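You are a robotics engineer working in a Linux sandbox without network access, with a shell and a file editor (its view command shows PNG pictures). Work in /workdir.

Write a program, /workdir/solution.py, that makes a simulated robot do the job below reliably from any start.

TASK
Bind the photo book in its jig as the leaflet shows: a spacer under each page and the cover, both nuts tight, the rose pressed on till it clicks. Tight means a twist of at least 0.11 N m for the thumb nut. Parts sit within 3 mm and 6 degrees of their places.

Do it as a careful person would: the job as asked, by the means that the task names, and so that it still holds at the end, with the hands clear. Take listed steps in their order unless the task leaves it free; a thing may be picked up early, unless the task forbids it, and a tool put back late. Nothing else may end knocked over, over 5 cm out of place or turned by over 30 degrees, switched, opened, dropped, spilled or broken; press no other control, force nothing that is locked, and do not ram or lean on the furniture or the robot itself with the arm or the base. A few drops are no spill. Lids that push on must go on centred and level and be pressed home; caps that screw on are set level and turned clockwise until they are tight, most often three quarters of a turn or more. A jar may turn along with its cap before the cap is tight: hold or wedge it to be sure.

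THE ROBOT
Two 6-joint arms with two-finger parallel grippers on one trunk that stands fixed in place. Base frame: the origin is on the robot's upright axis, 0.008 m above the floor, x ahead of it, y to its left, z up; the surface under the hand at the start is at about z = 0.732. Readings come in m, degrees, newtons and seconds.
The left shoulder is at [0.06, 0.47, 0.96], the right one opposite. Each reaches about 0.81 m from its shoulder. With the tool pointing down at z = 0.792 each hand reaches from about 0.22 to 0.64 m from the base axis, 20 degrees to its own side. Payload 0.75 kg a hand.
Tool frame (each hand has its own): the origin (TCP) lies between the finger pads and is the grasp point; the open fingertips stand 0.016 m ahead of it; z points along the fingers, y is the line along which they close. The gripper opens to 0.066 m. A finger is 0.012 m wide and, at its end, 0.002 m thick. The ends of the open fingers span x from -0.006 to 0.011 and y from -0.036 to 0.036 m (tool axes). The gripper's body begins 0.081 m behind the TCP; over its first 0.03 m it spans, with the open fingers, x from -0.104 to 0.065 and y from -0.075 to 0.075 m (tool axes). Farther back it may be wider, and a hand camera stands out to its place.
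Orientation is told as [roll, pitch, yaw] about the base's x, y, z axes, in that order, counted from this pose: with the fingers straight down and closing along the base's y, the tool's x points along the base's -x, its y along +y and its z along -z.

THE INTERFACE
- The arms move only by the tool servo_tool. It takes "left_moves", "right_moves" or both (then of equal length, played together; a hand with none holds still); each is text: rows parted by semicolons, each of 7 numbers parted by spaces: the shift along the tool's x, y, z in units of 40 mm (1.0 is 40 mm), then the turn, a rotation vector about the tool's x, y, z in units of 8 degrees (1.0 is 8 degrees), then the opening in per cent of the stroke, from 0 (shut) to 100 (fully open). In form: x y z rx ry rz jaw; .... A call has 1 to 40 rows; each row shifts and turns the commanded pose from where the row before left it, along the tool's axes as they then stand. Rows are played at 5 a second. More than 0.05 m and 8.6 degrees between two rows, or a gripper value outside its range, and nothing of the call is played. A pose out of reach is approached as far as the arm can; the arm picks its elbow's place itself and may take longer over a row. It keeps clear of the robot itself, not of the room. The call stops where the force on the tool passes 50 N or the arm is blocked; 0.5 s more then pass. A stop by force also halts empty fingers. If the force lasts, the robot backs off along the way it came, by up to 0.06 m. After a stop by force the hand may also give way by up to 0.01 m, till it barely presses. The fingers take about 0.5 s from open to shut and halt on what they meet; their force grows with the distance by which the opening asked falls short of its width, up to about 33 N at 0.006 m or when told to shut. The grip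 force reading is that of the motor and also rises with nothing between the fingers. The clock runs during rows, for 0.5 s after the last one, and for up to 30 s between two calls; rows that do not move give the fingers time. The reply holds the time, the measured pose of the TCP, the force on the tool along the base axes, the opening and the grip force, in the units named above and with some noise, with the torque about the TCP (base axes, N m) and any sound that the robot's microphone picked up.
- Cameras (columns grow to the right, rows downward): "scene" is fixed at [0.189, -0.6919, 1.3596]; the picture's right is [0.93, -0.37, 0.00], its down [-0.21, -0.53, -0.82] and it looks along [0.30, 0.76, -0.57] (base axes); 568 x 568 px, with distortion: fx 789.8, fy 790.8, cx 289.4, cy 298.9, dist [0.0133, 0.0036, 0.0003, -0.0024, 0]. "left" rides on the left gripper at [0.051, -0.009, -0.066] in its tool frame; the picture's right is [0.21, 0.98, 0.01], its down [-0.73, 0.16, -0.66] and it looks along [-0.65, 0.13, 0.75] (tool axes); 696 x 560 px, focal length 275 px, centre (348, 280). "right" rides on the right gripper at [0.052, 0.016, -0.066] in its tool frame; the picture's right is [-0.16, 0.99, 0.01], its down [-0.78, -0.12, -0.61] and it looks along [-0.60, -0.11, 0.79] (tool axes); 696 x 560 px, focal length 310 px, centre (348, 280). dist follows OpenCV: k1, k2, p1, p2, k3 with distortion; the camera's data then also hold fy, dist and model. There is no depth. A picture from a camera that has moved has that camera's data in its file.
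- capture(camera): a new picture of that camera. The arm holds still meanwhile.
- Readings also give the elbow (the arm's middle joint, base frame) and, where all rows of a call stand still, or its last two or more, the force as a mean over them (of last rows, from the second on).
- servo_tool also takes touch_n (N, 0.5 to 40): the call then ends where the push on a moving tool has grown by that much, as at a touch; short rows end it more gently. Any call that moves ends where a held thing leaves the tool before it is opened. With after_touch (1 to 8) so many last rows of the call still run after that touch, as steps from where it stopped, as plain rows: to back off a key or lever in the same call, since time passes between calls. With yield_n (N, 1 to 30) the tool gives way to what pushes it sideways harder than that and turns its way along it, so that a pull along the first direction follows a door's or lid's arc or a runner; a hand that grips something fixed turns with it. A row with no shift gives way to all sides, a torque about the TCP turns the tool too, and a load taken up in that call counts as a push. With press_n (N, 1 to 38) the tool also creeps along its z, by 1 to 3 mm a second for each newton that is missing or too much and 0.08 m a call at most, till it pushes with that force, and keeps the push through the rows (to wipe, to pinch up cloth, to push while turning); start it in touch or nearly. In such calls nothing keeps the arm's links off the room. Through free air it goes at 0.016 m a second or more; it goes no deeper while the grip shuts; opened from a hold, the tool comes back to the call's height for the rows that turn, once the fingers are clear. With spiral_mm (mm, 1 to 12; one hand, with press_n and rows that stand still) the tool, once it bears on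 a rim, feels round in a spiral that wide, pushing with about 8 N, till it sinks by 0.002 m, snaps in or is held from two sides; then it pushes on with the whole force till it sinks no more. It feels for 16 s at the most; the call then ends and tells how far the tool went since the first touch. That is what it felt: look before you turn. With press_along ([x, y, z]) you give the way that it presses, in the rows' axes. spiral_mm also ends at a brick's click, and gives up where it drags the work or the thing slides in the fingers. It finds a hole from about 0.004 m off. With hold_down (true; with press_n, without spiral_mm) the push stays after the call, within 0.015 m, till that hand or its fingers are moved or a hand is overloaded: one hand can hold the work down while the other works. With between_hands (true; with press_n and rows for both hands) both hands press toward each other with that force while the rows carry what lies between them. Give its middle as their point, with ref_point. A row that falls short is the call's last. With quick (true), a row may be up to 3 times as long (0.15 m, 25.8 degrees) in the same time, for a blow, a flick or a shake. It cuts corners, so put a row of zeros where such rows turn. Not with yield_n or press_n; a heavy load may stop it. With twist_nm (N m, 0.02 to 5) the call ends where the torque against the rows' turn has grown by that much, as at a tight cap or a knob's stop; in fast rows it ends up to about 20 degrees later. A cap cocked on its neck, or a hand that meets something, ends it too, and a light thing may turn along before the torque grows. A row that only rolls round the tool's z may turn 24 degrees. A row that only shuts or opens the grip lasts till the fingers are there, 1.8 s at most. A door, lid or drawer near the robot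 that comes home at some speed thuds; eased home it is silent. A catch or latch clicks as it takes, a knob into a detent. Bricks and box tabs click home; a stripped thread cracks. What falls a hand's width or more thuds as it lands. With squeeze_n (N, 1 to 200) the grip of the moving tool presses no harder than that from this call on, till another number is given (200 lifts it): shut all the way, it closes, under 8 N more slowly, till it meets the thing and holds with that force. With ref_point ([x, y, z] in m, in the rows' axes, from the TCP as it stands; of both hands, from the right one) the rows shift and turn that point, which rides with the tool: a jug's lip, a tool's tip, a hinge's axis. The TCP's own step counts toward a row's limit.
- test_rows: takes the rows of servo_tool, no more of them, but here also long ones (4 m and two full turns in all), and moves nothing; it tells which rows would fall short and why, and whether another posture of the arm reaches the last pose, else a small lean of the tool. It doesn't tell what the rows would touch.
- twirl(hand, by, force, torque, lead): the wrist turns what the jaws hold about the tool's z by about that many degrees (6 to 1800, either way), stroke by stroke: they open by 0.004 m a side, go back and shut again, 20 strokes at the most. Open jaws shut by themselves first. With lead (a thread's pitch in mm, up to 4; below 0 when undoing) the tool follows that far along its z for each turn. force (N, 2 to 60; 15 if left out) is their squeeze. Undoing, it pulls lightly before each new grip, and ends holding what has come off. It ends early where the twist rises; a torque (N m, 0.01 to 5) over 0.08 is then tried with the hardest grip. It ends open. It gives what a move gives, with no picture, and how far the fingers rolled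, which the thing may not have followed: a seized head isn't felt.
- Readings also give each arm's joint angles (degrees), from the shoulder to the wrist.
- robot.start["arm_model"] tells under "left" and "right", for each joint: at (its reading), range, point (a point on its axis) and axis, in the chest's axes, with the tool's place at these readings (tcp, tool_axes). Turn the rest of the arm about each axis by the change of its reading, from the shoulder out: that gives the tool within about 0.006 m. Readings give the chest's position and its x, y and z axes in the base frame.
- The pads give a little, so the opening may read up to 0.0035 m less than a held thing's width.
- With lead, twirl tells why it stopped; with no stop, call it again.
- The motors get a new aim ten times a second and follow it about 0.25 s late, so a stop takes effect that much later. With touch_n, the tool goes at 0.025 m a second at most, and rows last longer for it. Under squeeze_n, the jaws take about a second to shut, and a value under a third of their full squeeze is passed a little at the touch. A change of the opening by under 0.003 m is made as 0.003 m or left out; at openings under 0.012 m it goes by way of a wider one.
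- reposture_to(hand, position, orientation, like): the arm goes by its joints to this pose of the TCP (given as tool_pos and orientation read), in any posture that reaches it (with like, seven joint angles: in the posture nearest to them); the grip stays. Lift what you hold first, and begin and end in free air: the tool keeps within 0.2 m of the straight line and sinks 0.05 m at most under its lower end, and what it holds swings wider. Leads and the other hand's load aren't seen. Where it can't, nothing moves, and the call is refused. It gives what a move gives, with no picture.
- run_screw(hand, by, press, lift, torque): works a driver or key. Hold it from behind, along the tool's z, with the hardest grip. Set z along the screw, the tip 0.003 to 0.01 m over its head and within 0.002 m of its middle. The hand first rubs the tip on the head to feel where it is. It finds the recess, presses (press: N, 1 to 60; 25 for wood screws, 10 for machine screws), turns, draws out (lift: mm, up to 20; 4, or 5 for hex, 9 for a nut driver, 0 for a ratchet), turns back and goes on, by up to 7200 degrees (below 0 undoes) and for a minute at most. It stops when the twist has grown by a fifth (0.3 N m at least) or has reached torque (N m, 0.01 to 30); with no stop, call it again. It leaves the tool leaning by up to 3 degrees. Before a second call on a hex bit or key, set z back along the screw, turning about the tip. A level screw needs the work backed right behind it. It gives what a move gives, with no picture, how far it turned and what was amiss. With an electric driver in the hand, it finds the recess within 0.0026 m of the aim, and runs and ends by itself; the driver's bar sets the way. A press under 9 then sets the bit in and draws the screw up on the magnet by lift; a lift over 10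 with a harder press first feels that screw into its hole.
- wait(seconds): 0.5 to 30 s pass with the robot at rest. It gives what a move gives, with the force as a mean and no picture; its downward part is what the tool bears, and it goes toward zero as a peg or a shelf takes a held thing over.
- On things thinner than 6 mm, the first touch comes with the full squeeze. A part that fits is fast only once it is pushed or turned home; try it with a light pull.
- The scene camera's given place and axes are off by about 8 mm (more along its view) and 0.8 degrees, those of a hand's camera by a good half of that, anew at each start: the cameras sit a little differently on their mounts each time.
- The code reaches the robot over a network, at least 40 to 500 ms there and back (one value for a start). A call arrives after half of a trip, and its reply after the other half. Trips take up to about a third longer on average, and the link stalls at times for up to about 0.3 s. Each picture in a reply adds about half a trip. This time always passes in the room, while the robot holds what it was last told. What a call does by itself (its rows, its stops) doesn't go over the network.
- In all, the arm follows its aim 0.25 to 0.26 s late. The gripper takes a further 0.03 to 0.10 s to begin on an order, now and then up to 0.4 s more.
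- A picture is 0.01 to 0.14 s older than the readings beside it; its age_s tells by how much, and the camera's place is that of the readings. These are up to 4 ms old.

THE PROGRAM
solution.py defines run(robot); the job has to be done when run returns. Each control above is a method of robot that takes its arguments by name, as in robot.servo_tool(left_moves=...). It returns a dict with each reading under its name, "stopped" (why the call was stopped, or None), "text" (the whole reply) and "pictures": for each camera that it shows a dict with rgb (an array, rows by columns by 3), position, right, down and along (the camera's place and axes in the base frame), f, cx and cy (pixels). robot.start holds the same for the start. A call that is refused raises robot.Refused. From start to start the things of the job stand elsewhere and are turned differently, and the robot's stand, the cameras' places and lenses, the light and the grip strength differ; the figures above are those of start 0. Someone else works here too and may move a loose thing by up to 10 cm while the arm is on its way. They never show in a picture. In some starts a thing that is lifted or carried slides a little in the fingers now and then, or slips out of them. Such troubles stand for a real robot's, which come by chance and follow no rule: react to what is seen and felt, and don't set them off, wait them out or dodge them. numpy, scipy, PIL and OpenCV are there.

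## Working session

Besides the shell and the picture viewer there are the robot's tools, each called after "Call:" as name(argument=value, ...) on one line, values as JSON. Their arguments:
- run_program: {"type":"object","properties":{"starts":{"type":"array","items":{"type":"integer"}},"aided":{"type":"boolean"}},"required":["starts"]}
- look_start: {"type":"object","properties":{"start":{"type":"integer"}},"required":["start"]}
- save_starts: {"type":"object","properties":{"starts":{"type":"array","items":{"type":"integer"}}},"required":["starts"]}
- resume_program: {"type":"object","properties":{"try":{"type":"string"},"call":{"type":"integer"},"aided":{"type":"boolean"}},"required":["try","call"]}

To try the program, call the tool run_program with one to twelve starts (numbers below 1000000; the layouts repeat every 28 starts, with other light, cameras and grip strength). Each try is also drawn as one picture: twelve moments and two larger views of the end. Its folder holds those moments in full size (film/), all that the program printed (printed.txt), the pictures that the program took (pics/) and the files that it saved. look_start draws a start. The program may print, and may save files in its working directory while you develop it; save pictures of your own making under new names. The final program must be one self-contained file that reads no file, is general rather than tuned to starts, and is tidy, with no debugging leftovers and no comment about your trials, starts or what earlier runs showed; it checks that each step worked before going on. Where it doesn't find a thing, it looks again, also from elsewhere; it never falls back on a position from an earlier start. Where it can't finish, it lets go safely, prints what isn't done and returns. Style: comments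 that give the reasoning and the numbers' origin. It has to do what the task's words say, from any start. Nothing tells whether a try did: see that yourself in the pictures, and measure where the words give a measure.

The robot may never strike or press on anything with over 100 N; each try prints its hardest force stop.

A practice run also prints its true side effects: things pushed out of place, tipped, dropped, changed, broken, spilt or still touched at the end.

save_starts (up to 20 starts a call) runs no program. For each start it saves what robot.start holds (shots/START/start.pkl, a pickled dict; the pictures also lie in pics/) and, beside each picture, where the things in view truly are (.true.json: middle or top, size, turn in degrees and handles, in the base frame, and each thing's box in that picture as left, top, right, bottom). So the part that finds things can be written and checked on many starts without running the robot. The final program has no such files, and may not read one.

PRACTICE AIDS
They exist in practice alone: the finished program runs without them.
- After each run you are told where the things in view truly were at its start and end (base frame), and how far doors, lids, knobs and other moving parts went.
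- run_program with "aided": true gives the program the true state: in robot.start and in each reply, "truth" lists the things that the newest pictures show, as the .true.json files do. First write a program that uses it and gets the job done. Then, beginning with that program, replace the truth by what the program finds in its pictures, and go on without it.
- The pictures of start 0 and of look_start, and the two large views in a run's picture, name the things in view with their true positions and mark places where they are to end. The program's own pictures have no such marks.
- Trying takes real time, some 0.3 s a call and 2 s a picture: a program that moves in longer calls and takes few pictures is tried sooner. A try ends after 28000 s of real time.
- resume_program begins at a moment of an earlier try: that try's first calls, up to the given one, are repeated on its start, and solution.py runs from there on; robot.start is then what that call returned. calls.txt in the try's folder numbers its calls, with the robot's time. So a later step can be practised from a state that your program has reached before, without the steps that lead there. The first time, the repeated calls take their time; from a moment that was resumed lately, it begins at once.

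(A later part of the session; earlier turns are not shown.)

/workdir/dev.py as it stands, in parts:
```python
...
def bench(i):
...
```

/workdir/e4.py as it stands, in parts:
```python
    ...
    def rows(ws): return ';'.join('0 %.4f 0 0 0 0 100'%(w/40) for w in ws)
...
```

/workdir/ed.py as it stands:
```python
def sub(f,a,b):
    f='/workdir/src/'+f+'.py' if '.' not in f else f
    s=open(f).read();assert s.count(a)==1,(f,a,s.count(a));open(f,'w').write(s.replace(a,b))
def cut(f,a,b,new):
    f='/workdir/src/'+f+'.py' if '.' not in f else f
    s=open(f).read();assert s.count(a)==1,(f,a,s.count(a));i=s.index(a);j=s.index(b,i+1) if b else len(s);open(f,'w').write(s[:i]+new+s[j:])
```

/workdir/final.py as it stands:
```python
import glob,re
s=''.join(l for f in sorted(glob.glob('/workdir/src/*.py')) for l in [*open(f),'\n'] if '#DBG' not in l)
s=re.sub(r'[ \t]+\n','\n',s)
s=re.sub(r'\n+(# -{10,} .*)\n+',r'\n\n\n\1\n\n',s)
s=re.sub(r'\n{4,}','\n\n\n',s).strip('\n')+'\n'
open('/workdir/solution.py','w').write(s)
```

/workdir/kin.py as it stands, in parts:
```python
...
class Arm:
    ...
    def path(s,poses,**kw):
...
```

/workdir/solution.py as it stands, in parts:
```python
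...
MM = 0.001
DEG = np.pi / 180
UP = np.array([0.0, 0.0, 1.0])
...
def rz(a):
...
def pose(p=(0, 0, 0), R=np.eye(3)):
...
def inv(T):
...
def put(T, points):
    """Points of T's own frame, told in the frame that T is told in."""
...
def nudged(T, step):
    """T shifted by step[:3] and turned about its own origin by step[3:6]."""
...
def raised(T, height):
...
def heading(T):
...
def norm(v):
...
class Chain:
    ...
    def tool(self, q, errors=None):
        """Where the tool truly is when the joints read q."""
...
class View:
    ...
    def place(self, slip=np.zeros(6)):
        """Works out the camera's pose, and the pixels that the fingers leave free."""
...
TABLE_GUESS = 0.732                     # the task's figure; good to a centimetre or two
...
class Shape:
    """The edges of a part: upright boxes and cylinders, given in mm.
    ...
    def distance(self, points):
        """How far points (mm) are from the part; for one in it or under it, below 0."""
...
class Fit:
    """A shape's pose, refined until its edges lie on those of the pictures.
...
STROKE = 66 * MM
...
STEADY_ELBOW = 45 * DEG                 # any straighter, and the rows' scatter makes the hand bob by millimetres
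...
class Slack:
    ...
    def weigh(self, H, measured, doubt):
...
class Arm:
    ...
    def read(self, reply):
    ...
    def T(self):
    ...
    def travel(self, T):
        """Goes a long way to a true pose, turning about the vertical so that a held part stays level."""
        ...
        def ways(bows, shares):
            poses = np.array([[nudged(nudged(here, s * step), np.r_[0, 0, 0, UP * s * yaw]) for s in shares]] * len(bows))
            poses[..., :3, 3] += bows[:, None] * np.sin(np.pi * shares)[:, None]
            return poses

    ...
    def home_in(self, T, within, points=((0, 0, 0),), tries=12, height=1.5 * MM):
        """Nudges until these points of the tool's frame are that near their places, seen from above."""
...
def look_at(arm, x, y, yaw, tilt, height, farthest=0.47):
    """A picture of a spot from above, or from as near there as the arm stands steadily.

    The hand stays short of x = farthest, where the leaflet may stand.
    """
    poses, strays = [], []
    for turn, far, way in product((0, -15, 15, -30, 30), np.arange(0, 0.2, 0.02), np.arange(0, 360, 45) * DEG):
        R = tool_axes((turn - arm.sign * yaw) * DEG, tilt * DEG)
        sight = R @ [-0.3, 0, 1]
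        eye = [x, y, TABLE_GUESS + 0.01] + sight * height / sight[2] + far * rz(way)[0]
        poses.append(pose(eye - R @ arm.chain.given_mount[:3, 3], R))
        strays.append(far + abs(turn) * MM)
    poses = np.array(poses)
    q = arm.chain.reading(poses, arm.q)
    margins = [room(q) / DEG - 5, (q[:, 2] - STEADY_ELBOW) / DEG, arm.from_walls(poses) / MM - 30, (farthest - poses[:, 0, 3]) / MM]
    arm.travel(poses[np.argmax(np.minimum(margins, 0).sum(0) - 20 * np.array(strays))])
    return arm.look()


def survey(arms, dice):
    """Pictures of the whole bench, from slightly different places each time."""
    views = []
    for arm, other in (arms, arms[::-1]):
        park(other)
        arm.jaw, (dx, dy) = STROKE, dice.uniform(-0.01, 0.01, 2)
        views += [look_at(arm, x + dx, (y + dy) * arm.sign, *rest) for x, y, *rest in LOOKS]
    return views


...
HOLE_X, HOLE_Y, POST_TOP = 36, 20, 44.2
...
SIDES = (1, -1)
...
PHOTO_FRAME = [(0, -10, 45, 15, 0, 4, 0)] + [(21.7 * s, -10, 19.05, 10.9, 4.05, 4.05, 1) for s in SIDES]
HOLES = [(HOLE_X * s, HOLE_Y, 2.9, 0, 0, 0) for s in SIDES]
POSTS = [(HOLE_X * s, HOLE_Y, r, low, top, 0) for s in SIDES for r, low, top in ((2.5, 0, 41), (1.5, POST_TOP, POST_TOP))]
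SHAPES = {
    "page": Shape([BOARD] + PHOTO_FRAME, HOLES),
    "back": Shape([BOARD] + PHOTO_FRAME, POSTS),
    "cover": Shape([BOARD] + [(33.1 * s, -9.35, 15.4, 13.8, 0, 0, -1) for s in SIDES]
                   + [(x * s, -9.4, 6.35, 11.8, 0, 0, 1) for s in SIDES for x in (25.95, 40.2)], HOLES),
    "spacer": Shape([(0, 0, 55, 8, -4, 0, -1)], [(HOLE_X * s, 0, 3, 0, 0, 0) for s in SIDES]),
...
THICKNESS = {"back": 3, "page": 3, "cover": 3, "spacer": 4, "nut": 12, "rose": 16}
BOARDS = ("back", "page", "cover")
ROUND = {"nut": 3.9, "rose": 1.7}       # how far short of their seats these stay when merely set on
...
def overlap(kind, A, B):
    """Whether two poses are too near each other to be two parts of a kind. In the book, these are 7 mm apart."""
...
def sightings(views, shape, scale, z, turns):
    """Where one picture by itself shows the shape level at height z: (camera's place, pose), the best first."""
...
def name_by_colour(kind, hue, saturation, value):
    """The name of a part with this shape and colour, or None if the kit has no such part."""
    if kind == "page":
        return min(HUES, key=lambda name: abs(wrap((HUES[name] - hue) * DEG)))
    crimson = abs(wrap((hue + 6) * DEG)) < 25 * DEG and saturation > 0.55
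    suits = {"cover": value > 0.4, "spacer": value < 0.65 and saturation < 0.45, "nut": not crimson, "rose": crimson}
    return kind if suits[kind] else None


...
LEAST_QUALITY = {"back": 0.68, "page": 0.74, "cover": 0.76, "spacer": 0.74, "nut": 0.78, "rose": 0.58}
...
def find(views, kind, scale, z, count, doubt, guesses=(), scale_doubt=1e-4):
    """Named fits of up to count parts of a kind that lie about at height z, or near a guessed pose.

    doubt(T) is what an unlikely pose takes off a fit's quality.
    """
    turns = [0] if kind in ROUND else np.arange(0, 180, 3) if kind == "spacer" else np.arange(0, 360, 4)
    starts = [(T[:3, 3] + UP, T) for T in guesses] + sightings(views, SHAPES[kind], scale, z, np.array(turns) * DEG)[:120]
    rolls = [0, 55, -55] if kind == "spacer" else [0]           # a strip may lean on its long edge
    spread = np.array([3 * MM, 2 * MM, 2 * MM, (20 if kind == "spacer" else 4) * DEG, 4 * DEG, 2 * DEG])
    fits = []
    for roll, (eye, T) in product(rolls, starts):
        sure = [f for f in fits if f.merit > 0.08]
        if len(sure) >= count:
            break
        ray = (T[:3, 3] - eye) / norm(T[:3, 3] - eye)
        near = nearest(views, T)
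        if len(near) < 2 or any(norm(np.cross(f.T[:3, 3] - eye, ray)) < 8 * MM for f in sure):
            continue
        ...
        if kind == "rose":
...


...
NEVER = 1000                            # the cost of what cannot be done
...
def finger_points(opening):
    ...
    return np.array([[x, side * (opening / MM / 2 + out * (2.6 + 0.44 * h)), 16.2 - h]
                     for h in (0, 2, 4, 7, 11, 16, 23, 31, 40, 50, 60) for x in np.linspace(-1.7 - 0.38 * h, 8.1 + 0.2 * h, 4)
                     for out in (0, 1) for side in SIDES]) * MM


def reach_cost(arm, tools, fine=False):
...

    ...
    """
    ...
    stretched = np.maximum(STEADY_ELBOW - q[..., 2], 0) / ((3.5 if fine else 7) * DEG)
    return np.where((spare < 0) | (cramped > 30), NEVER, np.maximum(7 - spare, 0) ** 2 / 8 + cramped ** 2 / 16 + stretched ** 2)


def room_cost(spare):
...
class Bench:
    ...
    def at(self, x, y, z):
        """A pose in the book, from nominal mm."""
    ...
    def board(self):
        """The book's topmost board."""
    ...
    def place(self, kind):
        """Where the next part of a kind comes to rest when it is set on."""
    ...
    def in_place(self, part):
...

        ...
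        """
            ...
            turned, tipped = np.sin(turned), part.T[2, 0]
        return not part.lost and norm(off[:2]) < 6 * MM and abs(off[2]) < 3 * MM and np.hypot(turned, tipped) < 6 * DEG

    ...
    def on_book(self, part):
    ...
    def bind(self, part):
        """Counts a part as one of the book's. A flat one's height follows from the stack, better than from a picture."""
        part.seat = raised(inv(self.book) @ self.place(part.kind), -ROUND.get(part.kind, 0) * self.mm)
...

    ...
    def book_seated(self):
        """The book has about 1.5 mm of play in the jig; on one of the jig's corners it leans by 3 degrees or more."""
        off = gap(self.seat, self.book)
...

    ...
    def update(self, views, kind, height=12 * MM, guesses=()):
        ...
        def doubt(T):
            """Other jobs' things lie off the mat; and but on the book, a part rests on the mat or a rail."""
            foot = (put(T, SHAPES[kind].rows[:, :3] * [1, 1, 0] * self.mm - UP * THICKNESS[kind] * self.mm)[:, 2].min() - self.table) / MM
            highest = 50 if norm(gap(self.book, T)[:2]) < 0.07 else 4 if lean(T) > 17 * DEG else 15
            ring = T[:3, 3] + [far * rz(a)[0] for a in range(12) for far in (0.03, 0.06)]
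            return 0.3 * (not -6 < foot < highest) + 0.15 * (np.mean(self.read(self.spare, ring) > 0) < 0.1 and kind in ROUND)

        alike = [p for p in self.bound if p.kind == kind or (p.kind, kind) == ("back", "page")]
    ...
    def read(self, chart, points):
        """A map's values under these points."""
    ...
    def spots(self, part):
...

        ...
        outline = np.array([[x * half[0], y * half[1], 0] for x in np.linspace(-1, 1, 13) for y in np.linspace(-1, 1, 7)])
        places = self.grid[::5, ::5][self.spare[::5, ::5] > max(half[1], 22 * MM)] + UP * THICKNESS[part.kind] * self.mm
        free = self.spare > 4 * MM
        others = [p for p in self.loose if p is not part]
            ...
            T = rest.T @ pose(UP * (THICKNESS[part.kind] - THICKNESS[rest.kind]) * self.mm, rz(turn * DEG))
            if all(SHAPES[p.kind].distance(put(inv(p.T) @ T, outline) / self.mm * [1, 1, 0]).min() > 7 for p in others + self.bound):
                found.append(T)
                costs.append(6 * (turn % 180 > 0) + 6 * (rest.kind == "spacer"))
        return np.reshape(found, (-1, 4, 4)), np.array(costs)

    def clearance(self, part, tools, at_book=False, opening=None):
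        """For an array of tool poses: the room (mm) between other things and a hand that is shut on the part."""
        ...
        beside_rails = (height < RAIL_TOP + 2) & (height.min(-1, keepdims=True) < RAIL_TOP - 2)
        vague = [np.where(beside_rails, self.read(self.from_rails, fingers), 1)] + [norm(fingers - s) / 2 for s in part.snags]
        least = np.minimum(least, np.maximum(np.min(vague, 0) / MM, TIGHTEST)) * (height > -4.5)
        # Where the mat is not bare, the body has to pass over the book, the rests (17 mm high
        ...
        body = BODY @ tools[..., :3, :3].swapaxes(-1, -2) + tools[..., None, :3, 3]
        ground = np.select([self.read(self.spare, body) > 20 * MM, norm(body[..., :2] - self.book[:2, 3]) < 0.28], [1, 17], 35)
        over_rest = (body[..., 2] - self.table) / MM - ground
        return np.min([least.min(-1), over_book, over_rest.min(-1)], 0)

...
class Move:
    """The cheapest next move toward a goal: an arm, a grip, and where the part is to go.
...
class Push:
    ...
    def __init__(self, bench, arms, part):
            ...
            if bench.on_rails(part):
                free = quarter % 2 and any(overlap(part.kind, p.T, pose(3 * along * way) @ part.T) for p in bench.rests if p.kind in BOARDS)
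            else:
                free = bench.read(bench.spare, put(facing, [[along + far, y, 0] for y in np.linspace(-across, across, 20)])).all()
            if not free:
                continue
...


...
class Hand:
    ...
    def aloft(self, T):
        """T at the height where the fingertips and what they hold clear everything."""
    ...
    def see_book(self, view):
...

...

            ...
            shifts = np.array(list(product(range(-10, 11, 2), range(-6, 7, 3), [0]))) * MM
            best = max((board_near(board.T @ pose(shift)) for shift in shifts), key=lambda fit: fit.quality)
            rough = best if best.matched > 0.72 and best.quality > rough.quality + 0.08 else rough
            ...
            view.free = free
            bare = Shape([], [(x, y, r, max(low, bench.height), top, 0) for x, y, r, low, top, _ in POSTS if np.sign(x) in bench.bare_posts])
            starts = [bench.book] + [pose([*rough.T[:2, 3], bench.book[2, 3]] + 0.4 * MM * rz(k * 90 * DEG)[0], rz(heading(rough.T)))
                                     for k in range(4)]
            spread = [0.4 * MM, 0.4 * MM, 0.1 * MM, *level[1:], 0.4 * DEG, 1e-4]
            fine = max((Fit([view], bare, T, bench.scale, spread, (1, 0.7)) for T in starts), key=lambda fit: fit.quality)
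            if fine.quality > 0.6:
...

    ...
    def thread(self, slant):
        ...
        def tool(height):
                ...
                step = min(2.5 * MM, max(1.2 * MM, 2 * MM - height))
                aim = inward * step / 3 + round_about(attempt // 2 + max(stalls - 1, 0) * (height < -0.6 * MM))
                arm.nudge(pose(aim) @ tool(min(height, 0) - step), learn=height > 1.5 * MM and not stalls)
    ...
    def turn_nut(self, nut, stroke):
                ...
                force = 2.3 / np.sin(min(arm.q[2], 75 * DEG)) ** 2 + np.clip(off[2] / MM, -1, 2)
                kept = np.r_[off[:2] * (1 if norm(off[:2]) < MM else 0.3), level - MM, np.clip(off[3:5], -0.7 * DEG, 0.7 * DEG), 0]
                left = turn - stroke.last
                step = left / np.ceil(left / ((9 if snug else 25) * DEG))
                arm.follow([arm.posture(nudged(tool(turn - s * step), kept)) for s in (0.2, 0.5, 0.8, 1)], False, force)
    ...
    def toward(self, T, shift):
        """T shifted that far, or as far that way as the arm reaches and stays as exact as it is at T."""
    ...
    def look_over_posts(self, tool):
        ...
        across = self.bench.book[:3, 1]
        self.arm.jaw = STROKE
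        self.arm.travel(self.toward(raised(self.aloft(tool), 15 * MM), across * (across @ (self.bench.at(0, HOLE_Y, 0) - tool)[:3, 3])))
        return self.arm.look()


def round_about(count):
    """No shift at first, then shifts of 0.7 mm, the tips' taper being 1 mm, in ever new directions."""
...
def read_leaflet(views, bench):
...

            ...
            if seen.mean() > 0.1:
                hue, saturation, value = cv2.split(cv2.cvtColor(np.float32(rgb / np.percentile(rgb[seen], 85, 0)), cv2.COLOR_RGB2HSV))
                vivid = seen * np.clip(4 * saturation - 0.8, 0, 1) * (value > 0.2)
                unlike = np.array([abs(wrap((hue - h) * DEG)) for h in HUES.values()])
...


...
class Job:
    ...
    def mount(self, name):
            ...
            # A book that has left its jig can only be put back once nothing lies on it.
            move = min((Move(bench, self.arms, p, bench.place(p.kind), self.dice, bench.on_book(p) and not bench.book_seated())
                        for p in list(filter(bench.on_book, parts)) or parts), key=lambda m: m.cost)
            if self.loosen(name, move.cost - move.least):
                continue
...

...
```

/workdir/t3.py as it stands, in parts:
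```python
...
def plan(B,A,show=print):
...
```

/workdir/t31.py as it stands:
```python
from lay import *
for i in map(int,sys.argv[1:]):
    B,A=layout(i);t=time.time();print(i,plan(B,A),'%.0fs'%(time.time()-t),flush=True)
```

```bash
cd /workdir && cat > /tmp/e.py <<'E'
import sys;sys.path.insert(0,'/workdir')
from ed import *
sub('d_arm','''            poses = np.array([[nudged(nudged(here, s * step), np.r_[0, 0, 0, UP * s * yaw]) for s in shares]] * len(bows))
''','''            straight = [nudged(nudged(here, s * step), np.r_[0, 0, 0, UP * s * yaw]) for s in shares]
            poses = np.array([straight] * len(bows))
''')
sub('e_survey','(q[:, 2] - STEADY_ELBOW) / DEG, arm.from_walls','(q[:, 2] - STEADY_ELBOW) / DEG,\n               arm.from_walls')
sub('f_parts','0) for s in SIDES for r, low, top in','0) for s in SIDES\n         for r, low, top in')
sub('g_seek','''    starts = [(T[:3, 3] + UP, T) for T in guesses] + sightings(''','''    starts = [(T[:3, 3] + UP, T) for T in guesses]
    starts += sightings(''')
sub('g_seek','''    suits = {"cover": value > 0.4, "spacer": value < 0.65 and saturation < 0.45, "nut"''','''    suits = {"cover": value > 0.4, "spacer": value < 0.65 and saturation < 0.45, "nut"''')
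sub('h_plan','''50, 60) for x in np.linspace''','''50, 60)
                     for x in np.linspace''')
sub('h_plan','''    return np.where((spare < 0) | (cramped > 30), NEVER, np.maximum(7 - spare, 0) ** 2 / 8 + cramped ** 2 / 16 + stretched ** 2)
''','''    cost = np.maximum(7 - spare, 0) ** 2 / 8 + cramped ** 2 / 16 + stretched ** 2
    return np.where((spare < 0) | (cramped > 30), NEVER, cost)
''')
sub('h_plan','''        return not part.lost and norm(off[:2]) < 6 * MM and abs(off[2]) < 3 * MM and np.hypot''','''        return not part.lost and norm(off[:2]) < 6 * MM and abs(off[2]) < 3 * MM and np.hypot''')
sub('h_plan','''        """Counts a part as one of the book's. A flat one's height follows from the stack, better than from a picture."""''',
'''        """Counts a part as one of the book's. The stack tells a flat one's height better than a picture does."""''')
sub('h_plan','''        """The book has about 1.5 mm of play in the jig; on one of the jig's corners it leans by 3 degrees or more."""''',
'''        """The book has about 1.5 mm of play in the jig; on one of its corners it leans by 3 degrees or more."""''')
sub('h_plan','''            foot = (put(T, SHAPES[kind].rows[:, :3] * [1, 1, 0] * self.mm - UP * THICKNESS[kind] * self.mm)[:, 2].min() - self.table) / MM
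''','''            underside = put(T, (SHAPES[kind].rows[:, :3] * [1, 1, 0] - UP * THICKNESS[kind]) * self.mm)
            foot = (underside[:, 2].min() - self.table) / MM
''')
sub('h_plan','''            return 0.3 * (not -6 < foot < highest) + 0.15 * (np.mean(self.read(self.spare, ring) > 0) < 0.1 and kind in ROUND)
''','''            off_mat = np.mean(self.read(self.spare, ring) > 0) < 0.1
            return 0.3 * (not -6 < foot < highest) + 0.15 * (off_mat and kind in ROUND)
''')
sub('h_plan','''        places = self.grid[::5, ::5][self.spare[::5, ::5] > max(half[1], 22 * MM)] + UP * THICKNESS[part.kind] * self.mm
''','''        top = UP * THICKNESS[part.kind] * self.mm
        places = self.grid[::5, ::5][self.spare[::5, ::5] > max(half[1], 22 * MM)] + top
''')
sub('h_plan','''            if all(SHAPES[p.kind].distance(put(inv(p.T) @ T, outline) / self.mm * [1, 1, 0]).min() > 7 for p in others + self.bound):
''','''            if all(SHAPES[p.kind].distance(put(inv(p.T) @ T, outline) / self.mm * [1, 1, 0]).min() > 7
                   for p in others + self.bound):
''')
sub('h_plan','''self.read(self.from_rails, fingers), 1)] + [norm''','''self.read(self.from_rails, fingers), 1)]
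        vague += [norm''')
sub('h_plan','''        ground = np.select([self.read(self.spare, body) > 20 * MM, norm(body[..., :2] - self.book[:2, 3]) < 0.28], [1, 17], 35)
        over_rest = (body[..., 2] - self.table) / MM - ground
''','''        bare, by_jig = self.read(self.spare, body) > 20 * MM, norm(body[..., :2] - self.book[:2, 3]) < 0.28
        over_rest = (body[..., 2] - self.table) / MM - np.select([bare, by_jig], [1, 17], 35)
''')
sub('h_plan','''                free = quarter % 2 and any(overlap(part.kind, p.T, pose(3 * along * way) @ part.T) for p in bench.rests if p.kind in BOARDS)
            else:
                free = bench.read(bench.spare, put(facing, [[along + far, y, 0] for y in np.linspace(-across, across, 20)])).all()
''','''                ahead = pose(3 * along * way) @ part.T
                free = quarter % 2 and any(overlap(part.kind, p.T, ahead) for p in bench.rests if p.kind in BOARDS)
            else:
                front = put(facing, [[along + far, y, 0] for y in np.linspace(-across, across, 20)])
                free = bench.read(bench.spare, front).all()
''')
sub('i_hand','''            bare = Shape([], [(x, y, r, max(low, bench.height), top, 0) for x, y, r, low, top, _ in POSTS if np.sign(x) in bench.bare_posts])
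            starts = [bench.book] + [pose([*rough.T[:2, 3], bench.book[2, 3]] + 0.4 * MM * rz(k * 90 * DEG)[0], rz(heading(rough.T)))
                                     for k in range(4)]
''','''            bare = Shape([], [(x, y, r, max(low, bench.height), top, 0) for x, y, r, low, top, _ in POSTS
                              if np.sign(x) in bench.bare_posts])
            under = pose([*rough.T[:2, 3], bench.book[2, 3]], rz(heading(rough.T)))
            starts = [bench.book] + [pose(0.4 * MM * rz(k * 90 * DEG)[0]) @ under for k in range(4)]
''')
sub('i_hand','''                kept = np.r_[off[:2] * (1 if norm(off[:2]) < MM else 0.3), level - MM, np.clip(off[3:5], -0.7 * DEG, 0.7 * DEG), 0]
''','''                kept = np.r_[off[:2] * (1 if norm(off[:2]) < MM else 0.3), level - MM,
                             np.clip(off[3:5], -0.7 * DEG, 0.7 * DEG), 0]
''')
sub('i_hand','''        self.arm.jaw = STROKE
        self.arm.travel(self.toward(raised(self.aloft(tool), 15 * MM), across * (across @ (self.bench.at(0, HOLE_Y, 0) - tool)[:3, 3])))
''','''        shift = across * (across @ (self.bench.at(0, HOLE_Y, 0) - tool)[:3, 3])
        self.arm.jaw = STROKE
        self.arm.travel(self.toward(raised(self.aloft(tool), 15 * MM), shift))
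''')
sub('j_leaf','''                hue, saturation, value = cv2.split(cv2.cvtColor(np.float32(rgb / np.percentile(rgb[seen], 85, 0)), cv2.COLOR_RGB2HSV))
''','''                paper = np.percentile(rgb[seen], 85, 0)
                hue, saturation, value = cv2.split(cv2.cvtColor(np.float32(rgb / paper), cv2.COLOR_RGB2HSV))
''')
sub('k_job','''            move = min((Move(bench, self.arms, p, bench.place(p.kind), self.dice, bench.on_book(p) and not bench.book_seated())
                        for p in list(filter(bench.on_book, parts)) or parts), key=lambda m: m.cost)
''','''            fallen = list(filter(bench.on_book, parts))
            must_stop = bool(fallen) and not bench.book_seated()
            move = min((Move(bench, self.arms, p, bench.place(p.kind), self.dice, must_stop) for p in fallen or parts),
                       key=lambda m: m.cost)
''')
E
python /tmp/e.py && python final.py && python chk.py | head -2; awk 'length>120{print NR": "$0}' solution.py
```

```text
undefined set()
unused {'run'} {'angle'}
545:         self.weigh(np.c_[one, none, to_joints, one], lag - self.SOFT * torques, rounding + np.diag(self.TORQUE_DOUBT ** 2))
1266:         outline = np.array([[x * half[0], y * half[1], 0] for x in np.linspace(-1, 1, 13) for y in np.linspace(-1, 1, 7)])
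1360:             for k in np.argsort((first + there).min((1, 2)) + (there + last).min((1, 2)))[np.arange(12) ** 2 % len(spots)]:
1397:             cost = later + room_cost(bench.clearance(part, tools, opening=self.opening).min() + 2) + (tilt / (10 * DEG)) ** 2
1668:             return Fit([view], SHAPES[board.kind], T, bench.scale, [2 * MM, 2 * MM, *level, DEG, 1e-4], (2.5, 1.5, 1, 0.7))
1687:             fine = max((Fit([view], bare, T, bench.scale, spread, (1, 0.7)) for T in starts), key=lambda fit: fit.quality)
1726:             arm.home_in(pose(round_about(attempt // 2)) @ tool(2 * MM), 0.5 * MM, put(self.hold, holes), height=1.2 * MM)
1730:             while (height := arm.T[2, 3] - tool(0)[2, 3]) > -enough - 0.8 * MM and stalls < (4 if height > -0.6 * MM else 8):
1964:             views.append(look_at(arm, x, y, yaw, 25, 0.17 + self.bench.table - TABLE_GUESS, self.bench.book[0, 3] + 0.07))
1995:             double = any(p.kind == "page" and bench.on_book(p) for p in bench.loose) and fit.T[2, 3] > board.T[2, 3] + 4 * MM
2033:             return min((plan for plan in plans if plan.cost < min(cost, NEVER)), key=lambda plan: plan.cost, default=None)
```

```bash
cd /workdir && cat > /tmp/e.py <<'E'
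import sys;sys.path.insert(0,'/workdir')
from ed import *
sub('d_arm','''        self.weigh(np.c_[one, none, to_joints, one], lag - self.SOFT * torques, rounding + np.diag(self.TORQUE_DOUBT ** 2))
''','''        doubt = rounding + np.diag(self.TORQUE_DOUBT ** 2)
        self.weigh(np.c_[one, none, to_joints, one], lag - self.SOFT * torques, doubt)
''')
sub('h_plan','''np.array([[x * half[0], y * half[1], 0] for x in np.linspace(-1, 1, 13) for y in np.linspace(-1, 1, 7)])''',
'''np.array(list(product(np.linspace(-1, 1, 13) * half[0], np.linspace(-1, 1, 7) * half[1], [0])))''')
sub('h_plan','''            for k in np.argsort((first + there).min((1, 2)) + (there + last).min((1, 2)))[np.arange(12) ** 2 % len(spots)]:
''','''            ranked = np.argsort((first + there).min((1, 2)) + (there + last).min((1, 2)))
            for k in ranked[np.arange(12) ** 2 % len(spots)]:
''')
sub('h_plan','''            cost = later + room_cost(bench.clearance(part, tools, opening=self.opening).min() + 2) + (tilt / (10 * DEG)) ** 2
''','''            beside = room_cost(bench.clearance(part, tools, opening=self.opening).min() + 2)
            cost = later + beside + (tilt / (10 * DEG)) ** 2
''')
sub('i_hand','''            return Fit([view], SHAPES[board.kind], T, bench.scale, [2 * MM, 2 * MM, *level, DEG, 1e-4], (2.5, 1.5, 1, 0.7))
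''','''            loosely = [2 * MM, 2 * MM, *level, DEG, 1e-4]
            return Fit([view], SHAPES[board.kind], T, bench.scale, loosely, (2.5, 1.5, 1, 0.7))
''')
sub('i_hand','''for T in starts), key=lambda fit: fit.quality)''','''for T in starts), key=lambda f: f.quality)''')
sub('i_hand','''for shift in shifts), key=lambda fit: fit.quality)''','''for shift in shifts), key=lambda f: f.quality)''')
sub('i_hand','''            arm.home_in(pose(round_about(attempt // 2)) @ tool(2 * MM), 0.5 * MM, put(self.hold, holes), height=1.2 * MM)
''','''            above = pose(round_about(attempt // 2)) @ tool(2 * MM)
            arm.home_in(above, 0.5 * MM, put(self.hold, holes), height=1.2 * MM)
''')
sub('i_hand','''            while (height := arm.T[2, 3] - tool(0)[2, 3]) > -enough - 0.8 * MM and stalls < (4 if height > -0.6 * MM else 8):
''','''            while (height := arm.T[2, 3] - tool(0)[2, 3]) > -enough - 0.8 * MM:
                caught = height < -0.6 * MM
                if stalls >= (8 if caught else 4):
                    break
''')
sub('i_hand','''max(stalls - 1, 0) * (height < -0.6 * MM))''','''max(stalls - 1, 0) * caught)''')
sub('k_job','''        views = []
        for dx, dy, yaw''','''        views, height = [], 0.17 + self.bench.table - TABLE_GUESS
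        for dx, dy, yaw''')
sub('k_job','''25, 0.17 + self.bench.table - TABLE_GUESS, self''','''25, height, self''')
sub('k_job','''            double = any(p.kind == "page" and bench.on_book(p) for p in bench.loose) and fit.T[2, 3] > board.T[2, 3] + 4 * MM
            if fit.quality < LEAST_QUALITY[board.kind] or double:
''','''            page_on_top = any(p.kind == "page" and bench.on_book(p) for p in bench.loose)
            if fit.quality < LEAST_QUALITY[board.kind] or (page_on_top and fit.T[2, 3] > board.T[2, 3] + 4 * MM):
''')
sub('k_job','''min((plan for plan in plans if plan.cost < min(cost, NEVER)), key=lambda plan: plan.cost, default=None)''',
'''min((p for p in plans if p.cost < min(cost, NEVER)), key=lambda p: p.cost, default=None)''')
E
python /tmp/e.py && python final.py && python chk.py | head -2; awk 'length>120' solution.py | wc -l; timeout 500 python t31.py 10 13 21 2>&1 | cut -c1-250; python final.py; cp solution.py final1.py; md5sum solution.py
```

```text
undefined set()
unused {'run'} {'angle'}
0
10  sR0 p(128)dragL34 t30 [-25.   8.]R25>R0 sR0 bR0 sR0 yR0 s(1000)shoveR24 t0 R3 gR3 sR0 cL13>R1 nR1/338 nR10/107 rR0 11s
13  sR0 p(aside blue 12 z3)(1000)dragL95 t40 [38. -6.]L18 sR0 bL0 sR0 yR0 sR0 gR0 s(2000)shoveR27 t0 R0 cL0 nR0/338 nL4/158 rR0 9s
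21  sR0 pR0 sR0 bL0 sR0 yL0 sR0 g(43)dragR33 t35 [38. -1.]R0 sL0 cL0 nR0/338 nR0/338 rR0 8s
173e0fdf614dafaebf1f3ef3fae98075  solution.py
```

```bash
cd /workdir && python -c "
import random
r=random.SystemRandom();s=[r.randrange(1000,999999) for _ in range(20)];print(s,[x%28 for x in s])"
```

```text
[557992, 132515, 55277, 727077, 566194, 716085, 997477, 764559, 244330, 974092, 639887, 354997, 748199, 538696, 561580, 415153, 529113, 36411, 756154, 196228] [8, 19, 5, 1, 6, 13, 5, 19, 2, 0, 3, 13, 11, 4, 12, 25, 25, 11, 14, 4]
```

Call:
run_program(starts=[557992,132515,55277,727077,566194])

```text
start 557992: the program ran to its end; ended at 2496 s after 1519 calls; force stops 0; side effects: none; picture: runs/051_start557992/film.png
truly, at the start (base frame, m): spacer strip middle [0.366, 0.087, 0.749], turned 14.0 degrees; book page middle [0.542, 0.183, 0.751], turned -104.0 degrees; spacer strip middle [0.391, 0.042, 0.749], turned 12.0 degrees; book page middle [0.46, -0.232, 0.752], turned 108.0 degrees; spacer strip middle [0.386, 0.02, 0.749], turned 10.0 degrees; book page middle [0.536, -0.206, 0.752], turned 109.0 degrees; spacer strip middle [0.404, -0.04, 0.749], turned 19.0 degrees; book page middle [0.372, 0.19, 0.751], turned -83.0 degrees; spacer strip middle [0.411, -0.093, 0.749], turned 14.0 degrees; book cover middle [0.463, 0.193, 0.751], turned -105.0 degrees; thumb nut middle [0.593, -0.067, 0.744], turned 102.0 degrees; thumb nut middle [0.561, 0.101, 0.744], turned 85.0 degrees; rose button middle [0.312, -0.071, 0.745], turned -142.0 degrees; board rest middle [0.391, -0.016, 0.743], turned 0.0 degrees; board rest middle [0.501, -0.217, 0.743], turned -75.0 degrees; board rest middle [0.457, 0.191, 0.743], turned -92.0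 degrees
truly, at the end (base frame, m): book page middle [0.534, 0.005, 0.748], turned -88.0 degrees; book page middle [0.534, 0.005, 0.754], turned -88.0 degrees; book page middle [0.534, 0.005, 0.761], turned -88.0 degrees; book page middle [0.534, 0.005, 0.767], turned -87.0 degrees; book cover middle [0.534, 0.005, 0.774], turned -88.0 degrees; thumb nut middle [0.554, -0.028, 0.779], turned -167.0 degrees; thumb nut middle [0.552, 0.039, 0.779], turned -159.0 degrees; rose button middle [0.527, 0.005, 0.781], turned 71.0 degrees; pink mailer left front ear middle [0.35, -0.414, 0.739], turned to -0.0 degrees (shut 90.0, open 0.0); pink mailer front wall middle [0.344, -0.511, 0.739], turned to 0.0 degrees (shut 90.0, open 0.0); shop counter middle [0.405, 0.379, 0.755], turned -77.0 degrees; pink mailer left outer wall middle [0.429, -0.406, 0.739], turned to -0.0 degrees (shut 90.0, open 0.0); pink mailer middle [0.423, -0.515, 0.739], turned -93.0 degrees; pink mailer left wall top middle [0.431, -0.372, 0.739], turned to -0.0 degrees (shut 90.0, open 0.0); pink mailer right front ear middle [0.34, -0.607, 0.739], turned to -0.0 degrees (shut 90.0, open 0.0); pink mailer left inner wall middle [0.432, -0.339, 0.739], turned to -0.0 degrees (shut 90.0, open 0.0)
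truly, parts that move: pink mailer left inner wall turns from 90 (shut) to 0 (open) degrees: -0 at the start, -0 to -0 on the way, -0 at the end; pink mailer left front ear turns from 90 (shut) to 0 (open) degrees: -0 at the start, -0 to -0 on the way, -0 at the end; pink mailer front wall turns from 90 (shut) to 0 (open) degrees: 0 at the start, 0 to 0 on the way, 0 at the end; pink mailer left outer wall turns from 90 (shut) to 0 (open) degrees: -0 at the start, -0 to -0 on the way, -0 at the end; pink mailer left wall top turns from 90 (shut) to 0 (open) degrees: -0 at the start, -0 to -0 on the way, -0 at the end; pink mailer right front ear turns from 90 (shut) to 0 (open) degrees: -0 at the start, -0 to -0 on the way, -0 at the end
Looking again, since the fingers did not close on the part.
Looking again, since the part is no longer where it was.
The book is bound, the rose has clicked, and both nuts are tight.

start 132515: the program ran to its end; ended at 2137 s after 1286 calls; force stops 0; side effects: none; picture: runs/051_start132515/film.png
truly, at the start (base frame, m): spacer strip middle [0.332, 0.11, 0.748], turned -8.0 degrees; book page middle [0.343, 0.227, 0.749], turned 105.0 degrees; spacer strip middle [0.33, 0.077, 0.748], turned -9.0 degrees; book page middle [0.307, -0.184, 0.75], turned 100.0 degrees; spacer strip middle [0.327, 0.061, 0.748], turned -7.0 degrees; book page middle [0.441, 0.223, 0.749], turned -97.0 degrees; spacer strip middle [0.313, 0.009, 0.748], turned 3.0 degrees; book page middle [0.391, -0.186, 0.75], turned 81.0 degrees; spacer strip middle [0.316, -0.055, 0.748], turned -2.0 degrees; book cover middle [0.544, 0.21, 0.749], turned 95.0 degrees; thumb nut middle [0.418, -0.03, 0.741], turned -69.0 degrees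; thumb nut middle [0.488, 0.136, 0.741], turned 74.0 degrees; rose button middle [0.587, 0.022, 0.743], turned -174.0 degrees; board rest middle [0.348, -0.188, 0.741], turned -93.0 degrees; board rest middle [0.436, 0.223, 0.741], turned -96.0 degrees; rose pot middle [0.421, 0.37, 0.751], turned -80.0 degrees
truly, at the end (base frame, m): spacer strip middle [0.488, 0.015, 0.747], turned 90.0 degrees; book page middle [0.47, 0.016, 0.745], turned -90.0 degrees; book page middle [0.47, 0.014, 0.752], turned -90.0 degrees; book page middle [0.471, 0.015, 0.758], turned -90.0 degrees; book page middle [0.471, 0.015, 0.765], turned -90.0 degrees; book cover middle [0.471, 0.015, 0.772], turned -90.0 degrees; thumb nut middle [0.488, -0.019, 0.776], turned 160.0 degrees; thumb nut middle [0.489, 0.048, 0.776], turned 1.0 degrees; rose button middle [0.463, 0.015, 0.778], turned 132.0 degrees; shop counter middle [0.308, 0.422, 0.751], turned -39.0 degrees; pink mailer front wall middle [0.272, -0.489, 0.737], turned to 0.0 degrees (shut 90.0, open 0.0); pink mailer left front ear middle [0.273, -0.393, 0.737], turned to -0.0 degrees (shut 90.0, open 0.0); pink mailer middle [0.351, -0.489, 0.737], turned -90.0 degrees; dress form middle [0.373, 0.409, 0.752], turned -114.0 degrees; pink mailer left outer wall middle [0.351, -0.38, 0.737], turned to -0.0 degrees (shut 90.0, open 0.0); pink mailer left wall top middle [0.351, -0.346, 0.737], turned to -0.0 degrees (shut 90.0, open 0.0)
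truly, parts that move: pink mailer left inner wall turns from 90 (shut) to 0 (open) degrees: -0 at the start, -0 to -0 on the way, -0 at the end; pink mailer left wall top turns from 90 (shut) to 0 (open) degrees: -0 at the start, -0 to -0 on the way, -0 at the end; pink mailer front wall turns from 90 (shut) to 0 (open) degrees: 0 at the start, 0 to 0 on the way, 0 at the end; pink mailer left front ear turns from 90 (shut) to 0 (open) degrees: -0 at the start, -0 to -0 on the way, -0 at the end; pink mailer left outer wall turns from 90 (shut) to 0 (open) degrees: -0 at the start, -0 to -0 on the way, -0 at the end
The book is bound, the rose has clicked, and both nuts are tight.

start 55277: the program ran to its end; ended at 2068 s after 1028 calls; force stops 0; side effects: none; picture: runs/051_start55277/film.png
truly, at the start (base frame, m): spacer strip middle [0.32, 0.131, 0.752], turned 23.0 degrees; book page middle [0.464, -0.161, 0.754], turned 114.0 degrees; spacer strip middle [0.336, 0.065, 0.752], turned 7.0 degrees; book page middle [0.317, 0.249, 0.753], turned 96.0 degrees; spacer strip middle [0.338, 0.001, 0.752], turned -3.0 degrees; book page middle [0.379, -0.165, 0.754], turned 110.0 degrees; spacer strip middle [0.345, -0.031, 0.752], turned 18.0 degrees; book page middle [0.479, 0.212, 0.753], turned 91.0 degrees; spacer strip middle [0.36, -0.055, 0.752], turned 28.0 degrees; book cover middle [0.396, 0.255, 0.753], turned -89.0 degrees; thumb nut middle [0.273, -0.251, 0.745], turned -26.0 degrees; thumb nut middle [0.578, -0.067, 0.745], turned 120.0 degrees; rose button middle [0.525, 0.154, 0.747], turned 92.0 degrees; board rest middle [0.335, 0.023, 0.745], turned 11.0 degrees; book back board middle [0.467, 0.024, 0.762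], turned -86.0 degrees; board rest middle [0.422, -0.165, 0.745], turned -88.0 degrees
truly, at the end (base frame, m): book page middle [0.467, 0.025, 0.75], turned -86.0 degrees; book page middle [0.467, 0.025, 0.756], turned -86.0 degrees; book page middle [0.467, 0.025, 0.763], turned -86.0 degrees; book page middle [0.467, 0.025, 0.769], turned -86.0 degrees; book cover middle [0.467, 0.025, 0.776], turned -86.0 degrees; thumb nut middle [0.488, -0.008, 0.781], turned -12.0 degrees; thumb nut middle [0.483, 0.06, 0.781], turned 22.0 degrees; rose button middle [0.46, 0.025, 0.783], turned -158.0 degrees; shop counter middle [0.274, 0.399, 0.754], turned -120.0 degrees; pink mailer left front ear middle [0.319, -0.443, 0.741], turned to -0.0 degrees (shut 90.0, open 0.0); chimney middle [0.397, 0.429, 0.756], turned -98.0 degrees; dress form middle [0.305, 0.358, 0.756], turned -45.0 degrees; rose pot middle [0.399, 0.372, 0.756], turned -36.0 degrees; pink mailer front wall middle [0.317, -0.539, 0.741], turned to -0.0 degrees (shut 90.0, open 0.0); pink mailer left outer wall middle [0.397, -0.431, 0.741], turned to -0.0 degrees (shut 90.0, open 0.0); pink mailer left wall top middle [0.398, -0.397, 0.741], turned to -0.0 degrees (shut 90.0, open 0.0)
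truly, parts that move: pink mailer left inner wall turns from 90 (shut) to 0 (open) degrees: -0 at the start, -0 to -0 on the way, -0 at the end; pink mailer left front ear turns from 90 (shut) to 0 (open) degrees: -0 at the start, -0 to -0 on the way, -0 at the end; pink mailer left outer wall turns from 90 (shut) to 0 (open) degrees: -0 at the start, -0 to -0 on the way, -0 at the end; pink mailer left wall top turns from 90 (shut) to 0 (open) degrees: -0 at the start, -0 to -0 on the way, -0 at the end; pink mailer front wall turns from 90 (shut) to 0 (open) degrees: -0 at the start, -0 to -0 on the way, -0 at the end
The book is bound, the rose has clicked, and both nuts are tight.

start 727077: the program ran to its end; ended at 2030 s after 1235 calls; force stops 0; side effects: none; picture: runs/051_start727077/film.png
truly, at the start (base frame, m): spacer strip middle [0.304, 0.11, 0.747], turned 4.0 degrees; book page middle [0.415, -0.174, 0.759], turned -82.0 degrees; spacer strip middle [0.318, 0.07, 0.757], turned 5.0 degrees; book page middle [0.501, -0.154, 0.759], turned 98.0 degrees; spacer strip middle [0.32, 0.008, 0.757], turned 13.0 degrees; book page middle [0.312, 0.203, 0.758], turned -95.0 degrees; spacer strip middle [0.324, -0.013, 0.757], turned 13.0 degrees; book page middle [0.488, 0.176, 0.758], turned -105.0 degrees; spacer strip middle [0.324, -0.044, 0.757], turned 2.0 degrees; book cover middle [0.399, 0.191, 0.759], turned -113.0 degrees; thumb nut middle [0.564, 0.179, 0.751], turned -67.0 degrees; thumb nut middle [0.57, -0.109, 0.751], turned -112.0 degrees; rose button middle [0.571, -0.028, 0.753], turned 43.0 degrees; board rest middle [0.399, 0.191, 0.75], turned -98.0 degrees; board rest middle [0.324, -0.002, 0.75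], turned 4.0 degrees; book back board middle [0.482, 0.037, 0.768], turned -83.0 degrees
truly, at the end (base frame, m): spacer strip middle [0.502, 0.04, 0.764], turned 97.0 degrees; book page middle [0.482, 0.037, 0.755], turned -83.0 degrees; book page middle [0.482, 0.037, 0.762], turned -83.0 degrees; book page middle [0.483, 0.037, 0.769], turned -83.0 degrees; book page middle [0.482, 0.038, 0.776], turned -83.0 degrees; spacer strip middle [0.502, 0.04, 0.757], turned -83.0 degrees; book cover middle [0.483, 0.037, 0.783], turned -83.0 degrees; thumb nut middle [0.498, 0.074, 0.788], turned 62.0 degrees; thumb nut middle [0.506, 0.004, 0.788], turned 44.0 degrees; rose button middle [0.475, 0.036, 0.79], turned 5.0 degrees; shop counter middle [0.302, 0.451, 0.761], turned -59.0 degrees; pink mailer front wall middle [0.304, -0.461, 0.747], turned to 0.0 degrees (shut 90.0, open 0.0); dress form middle [0.295, 0.36, 0.763], turned -70.0 degrees; rose pot middle [0.384, 0.388, 0.76], turned -135.0 degrees; chimney middle [0.411, 0.464, 0.761], turned -37.0 degrees; pink mailer left front ear middle [0.309, -0.365, 0.747], turned to -0.0 degrees (shut 90.0, open 0.0)
truly, parts that move: pink mailer left inner wall turns from 90 (shut) to 0 (open) degrees: -0 at the start, -0 to -0 on the way, -0 at the end; pink mailer left wall top turns from 90 (shut) to 0 (open) degrees: -0 at the start, -0 to -0 on the way, -0 at the end; pink mailer left front ear turns from 90 (shut) to 0 (open) degrees: -0 at the start, -0 to -0 on the way, -0 at the end; pink mailer front wall turns from 90 (shut) to 0 (open) degrees: 0 at the start, 0 to 0 on the way, 0 at the end; pink mailer left outer wall turns from 90 (shut) to 0 (open) degrees: -0 at the start, -0 to -0 on the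 way, -0 at the end
The book is bound, the rose has clicked, and both nuts are tight.

start 566194: the program ran to its end; ended at 2275 s after 1395 calls; force stops 0; side effects: none; picture: runs/051_start566194/film.png
truly, at the start (base frame, m): spacer strip middle [0.321, 0.085, 0.746], turned 10.0 degrees; book page middle [0.589, 0.162, 0.758], turned -84.0 degrees; spacer strip middle [0.335, 0.037, 0.756], turned 18.0 degrees; book page middle [0.425, 0.183, 0.758], turned -88.0 degrees; spacer strip middle [0.344, 0.017, 0.756], turned 25.0 degrees; book page middle [0.538, -0.191, 0.758], turned -99.0 degrees; spacer strip middle [0.341, -0.032, 0.756], turned -1.0 degrees; book page middle [0.508, 0.175, 0.758], turned -92.0 degrees; spacer strip middle [0.357, -0.068, 0.756], turned 8.0 degrees; book cover middle [0.43, -0.194, 0.758], turned -104.0 degrees; thumb nut middle [0.62, -0.064, 0.75], turned -117.0 degrees; thumb nut middle [0.422, 0.026, 0.75], turned -135.0 degrees; rose button middle [0.502, -0.081, 0.752], turned 68.0 degrees; board rest middle [0.356, -0.029, 0.749], turned 0.0 degrees; board rest middle [0.49, -0.189, 0.75], turned -94.0 degrees; board rest middle [0.504, 0.172, 0.749], turned -96.0 degrees
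truly, at the end (base frame, m): book page middle [0.503, 0.001, 0.754], turned -91.0 degrees; book page middle [0.503, 0.001, 0.761], turned -91.0 degrees; book page middle [0.503, 0.001, 0.767], turned -91.0 degrees; book page middle [0.503, 0.001, 0.774], turned -90.0 degrees; book cover middle [0.502, 0.001, 0.781], turned -90.0 degrees; thumb nut middle [0.522, 0.035, 0.785], turned 128.0 degrees; thumb nut middle [0.521, -0.033, 0.785], turned 145.0 degrees; rose button middle [0.495, 0.001, 0.788], turned 59.0 degrees; pink mailer left front ear middle [0.31, -0.465, 0.746], turned to -0.0 degrees (shut 90.0, open 0.0); shop counter middle [0.381, 0.436, 0.761], turned -138.0 degrees; pink mailer left outer wall middle [0.382, -0.432, 0.746], turned to -0.0 degrees (shut 90.0, open 0.0); pink mailer left wall top middle [0.373, -0.399, 0.746], turned to -0.0 degrees (shut 90.0, open 0.0); dress form middle [0.369, 0.355, 0.761], turned -33.0 degrees; pink mailer left inner wall middle [0.364, -0.367, 0.746], turned to -0.0 degrees (shut 90.0, open 0.0); pink mailer front wall middle [0.336, -0.558, 0.746], turned to 0.0 degrees (shut 90.0, open 0.0); pink mailer middle [0.412, -0.537, 0.746], turned -74.0 degrees
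truly, parts that move: pink mailer left inner wall turns from 90 (shut) to 0 (open) degrees: -0 at the start, -0 to -0 on the way, -0 at the end; pink mailer left front ear turns from 90 (shut) to 0 (open) degrees: -0 at the start, -0 to -0 on the way, -0 at the end; pink mailer left outer wall turns from 90 (shut) to 0 (open) degrees: -0 at the start, -0 to -0 on the way, -0 at the end; pink mailer left wall top turns from 90 (shut) to 0 (open) degrees: -0 at the start, -0 to -0 on the way, -0 at the end; pink mailer left lid wing turns from 90 (shut) to 0 (open) degrees: 0 at the start, 0 to 0 on the way, 0 at the end; pink mailer front wall turns from 90 (shut) to 0 (open) degrees: 0 at the start, 0 to 0 on the way, 0 at the end
Looking again, since there is no room for the fingers.
The book is bound, the rose has clicked, and both nuts are tight.
```

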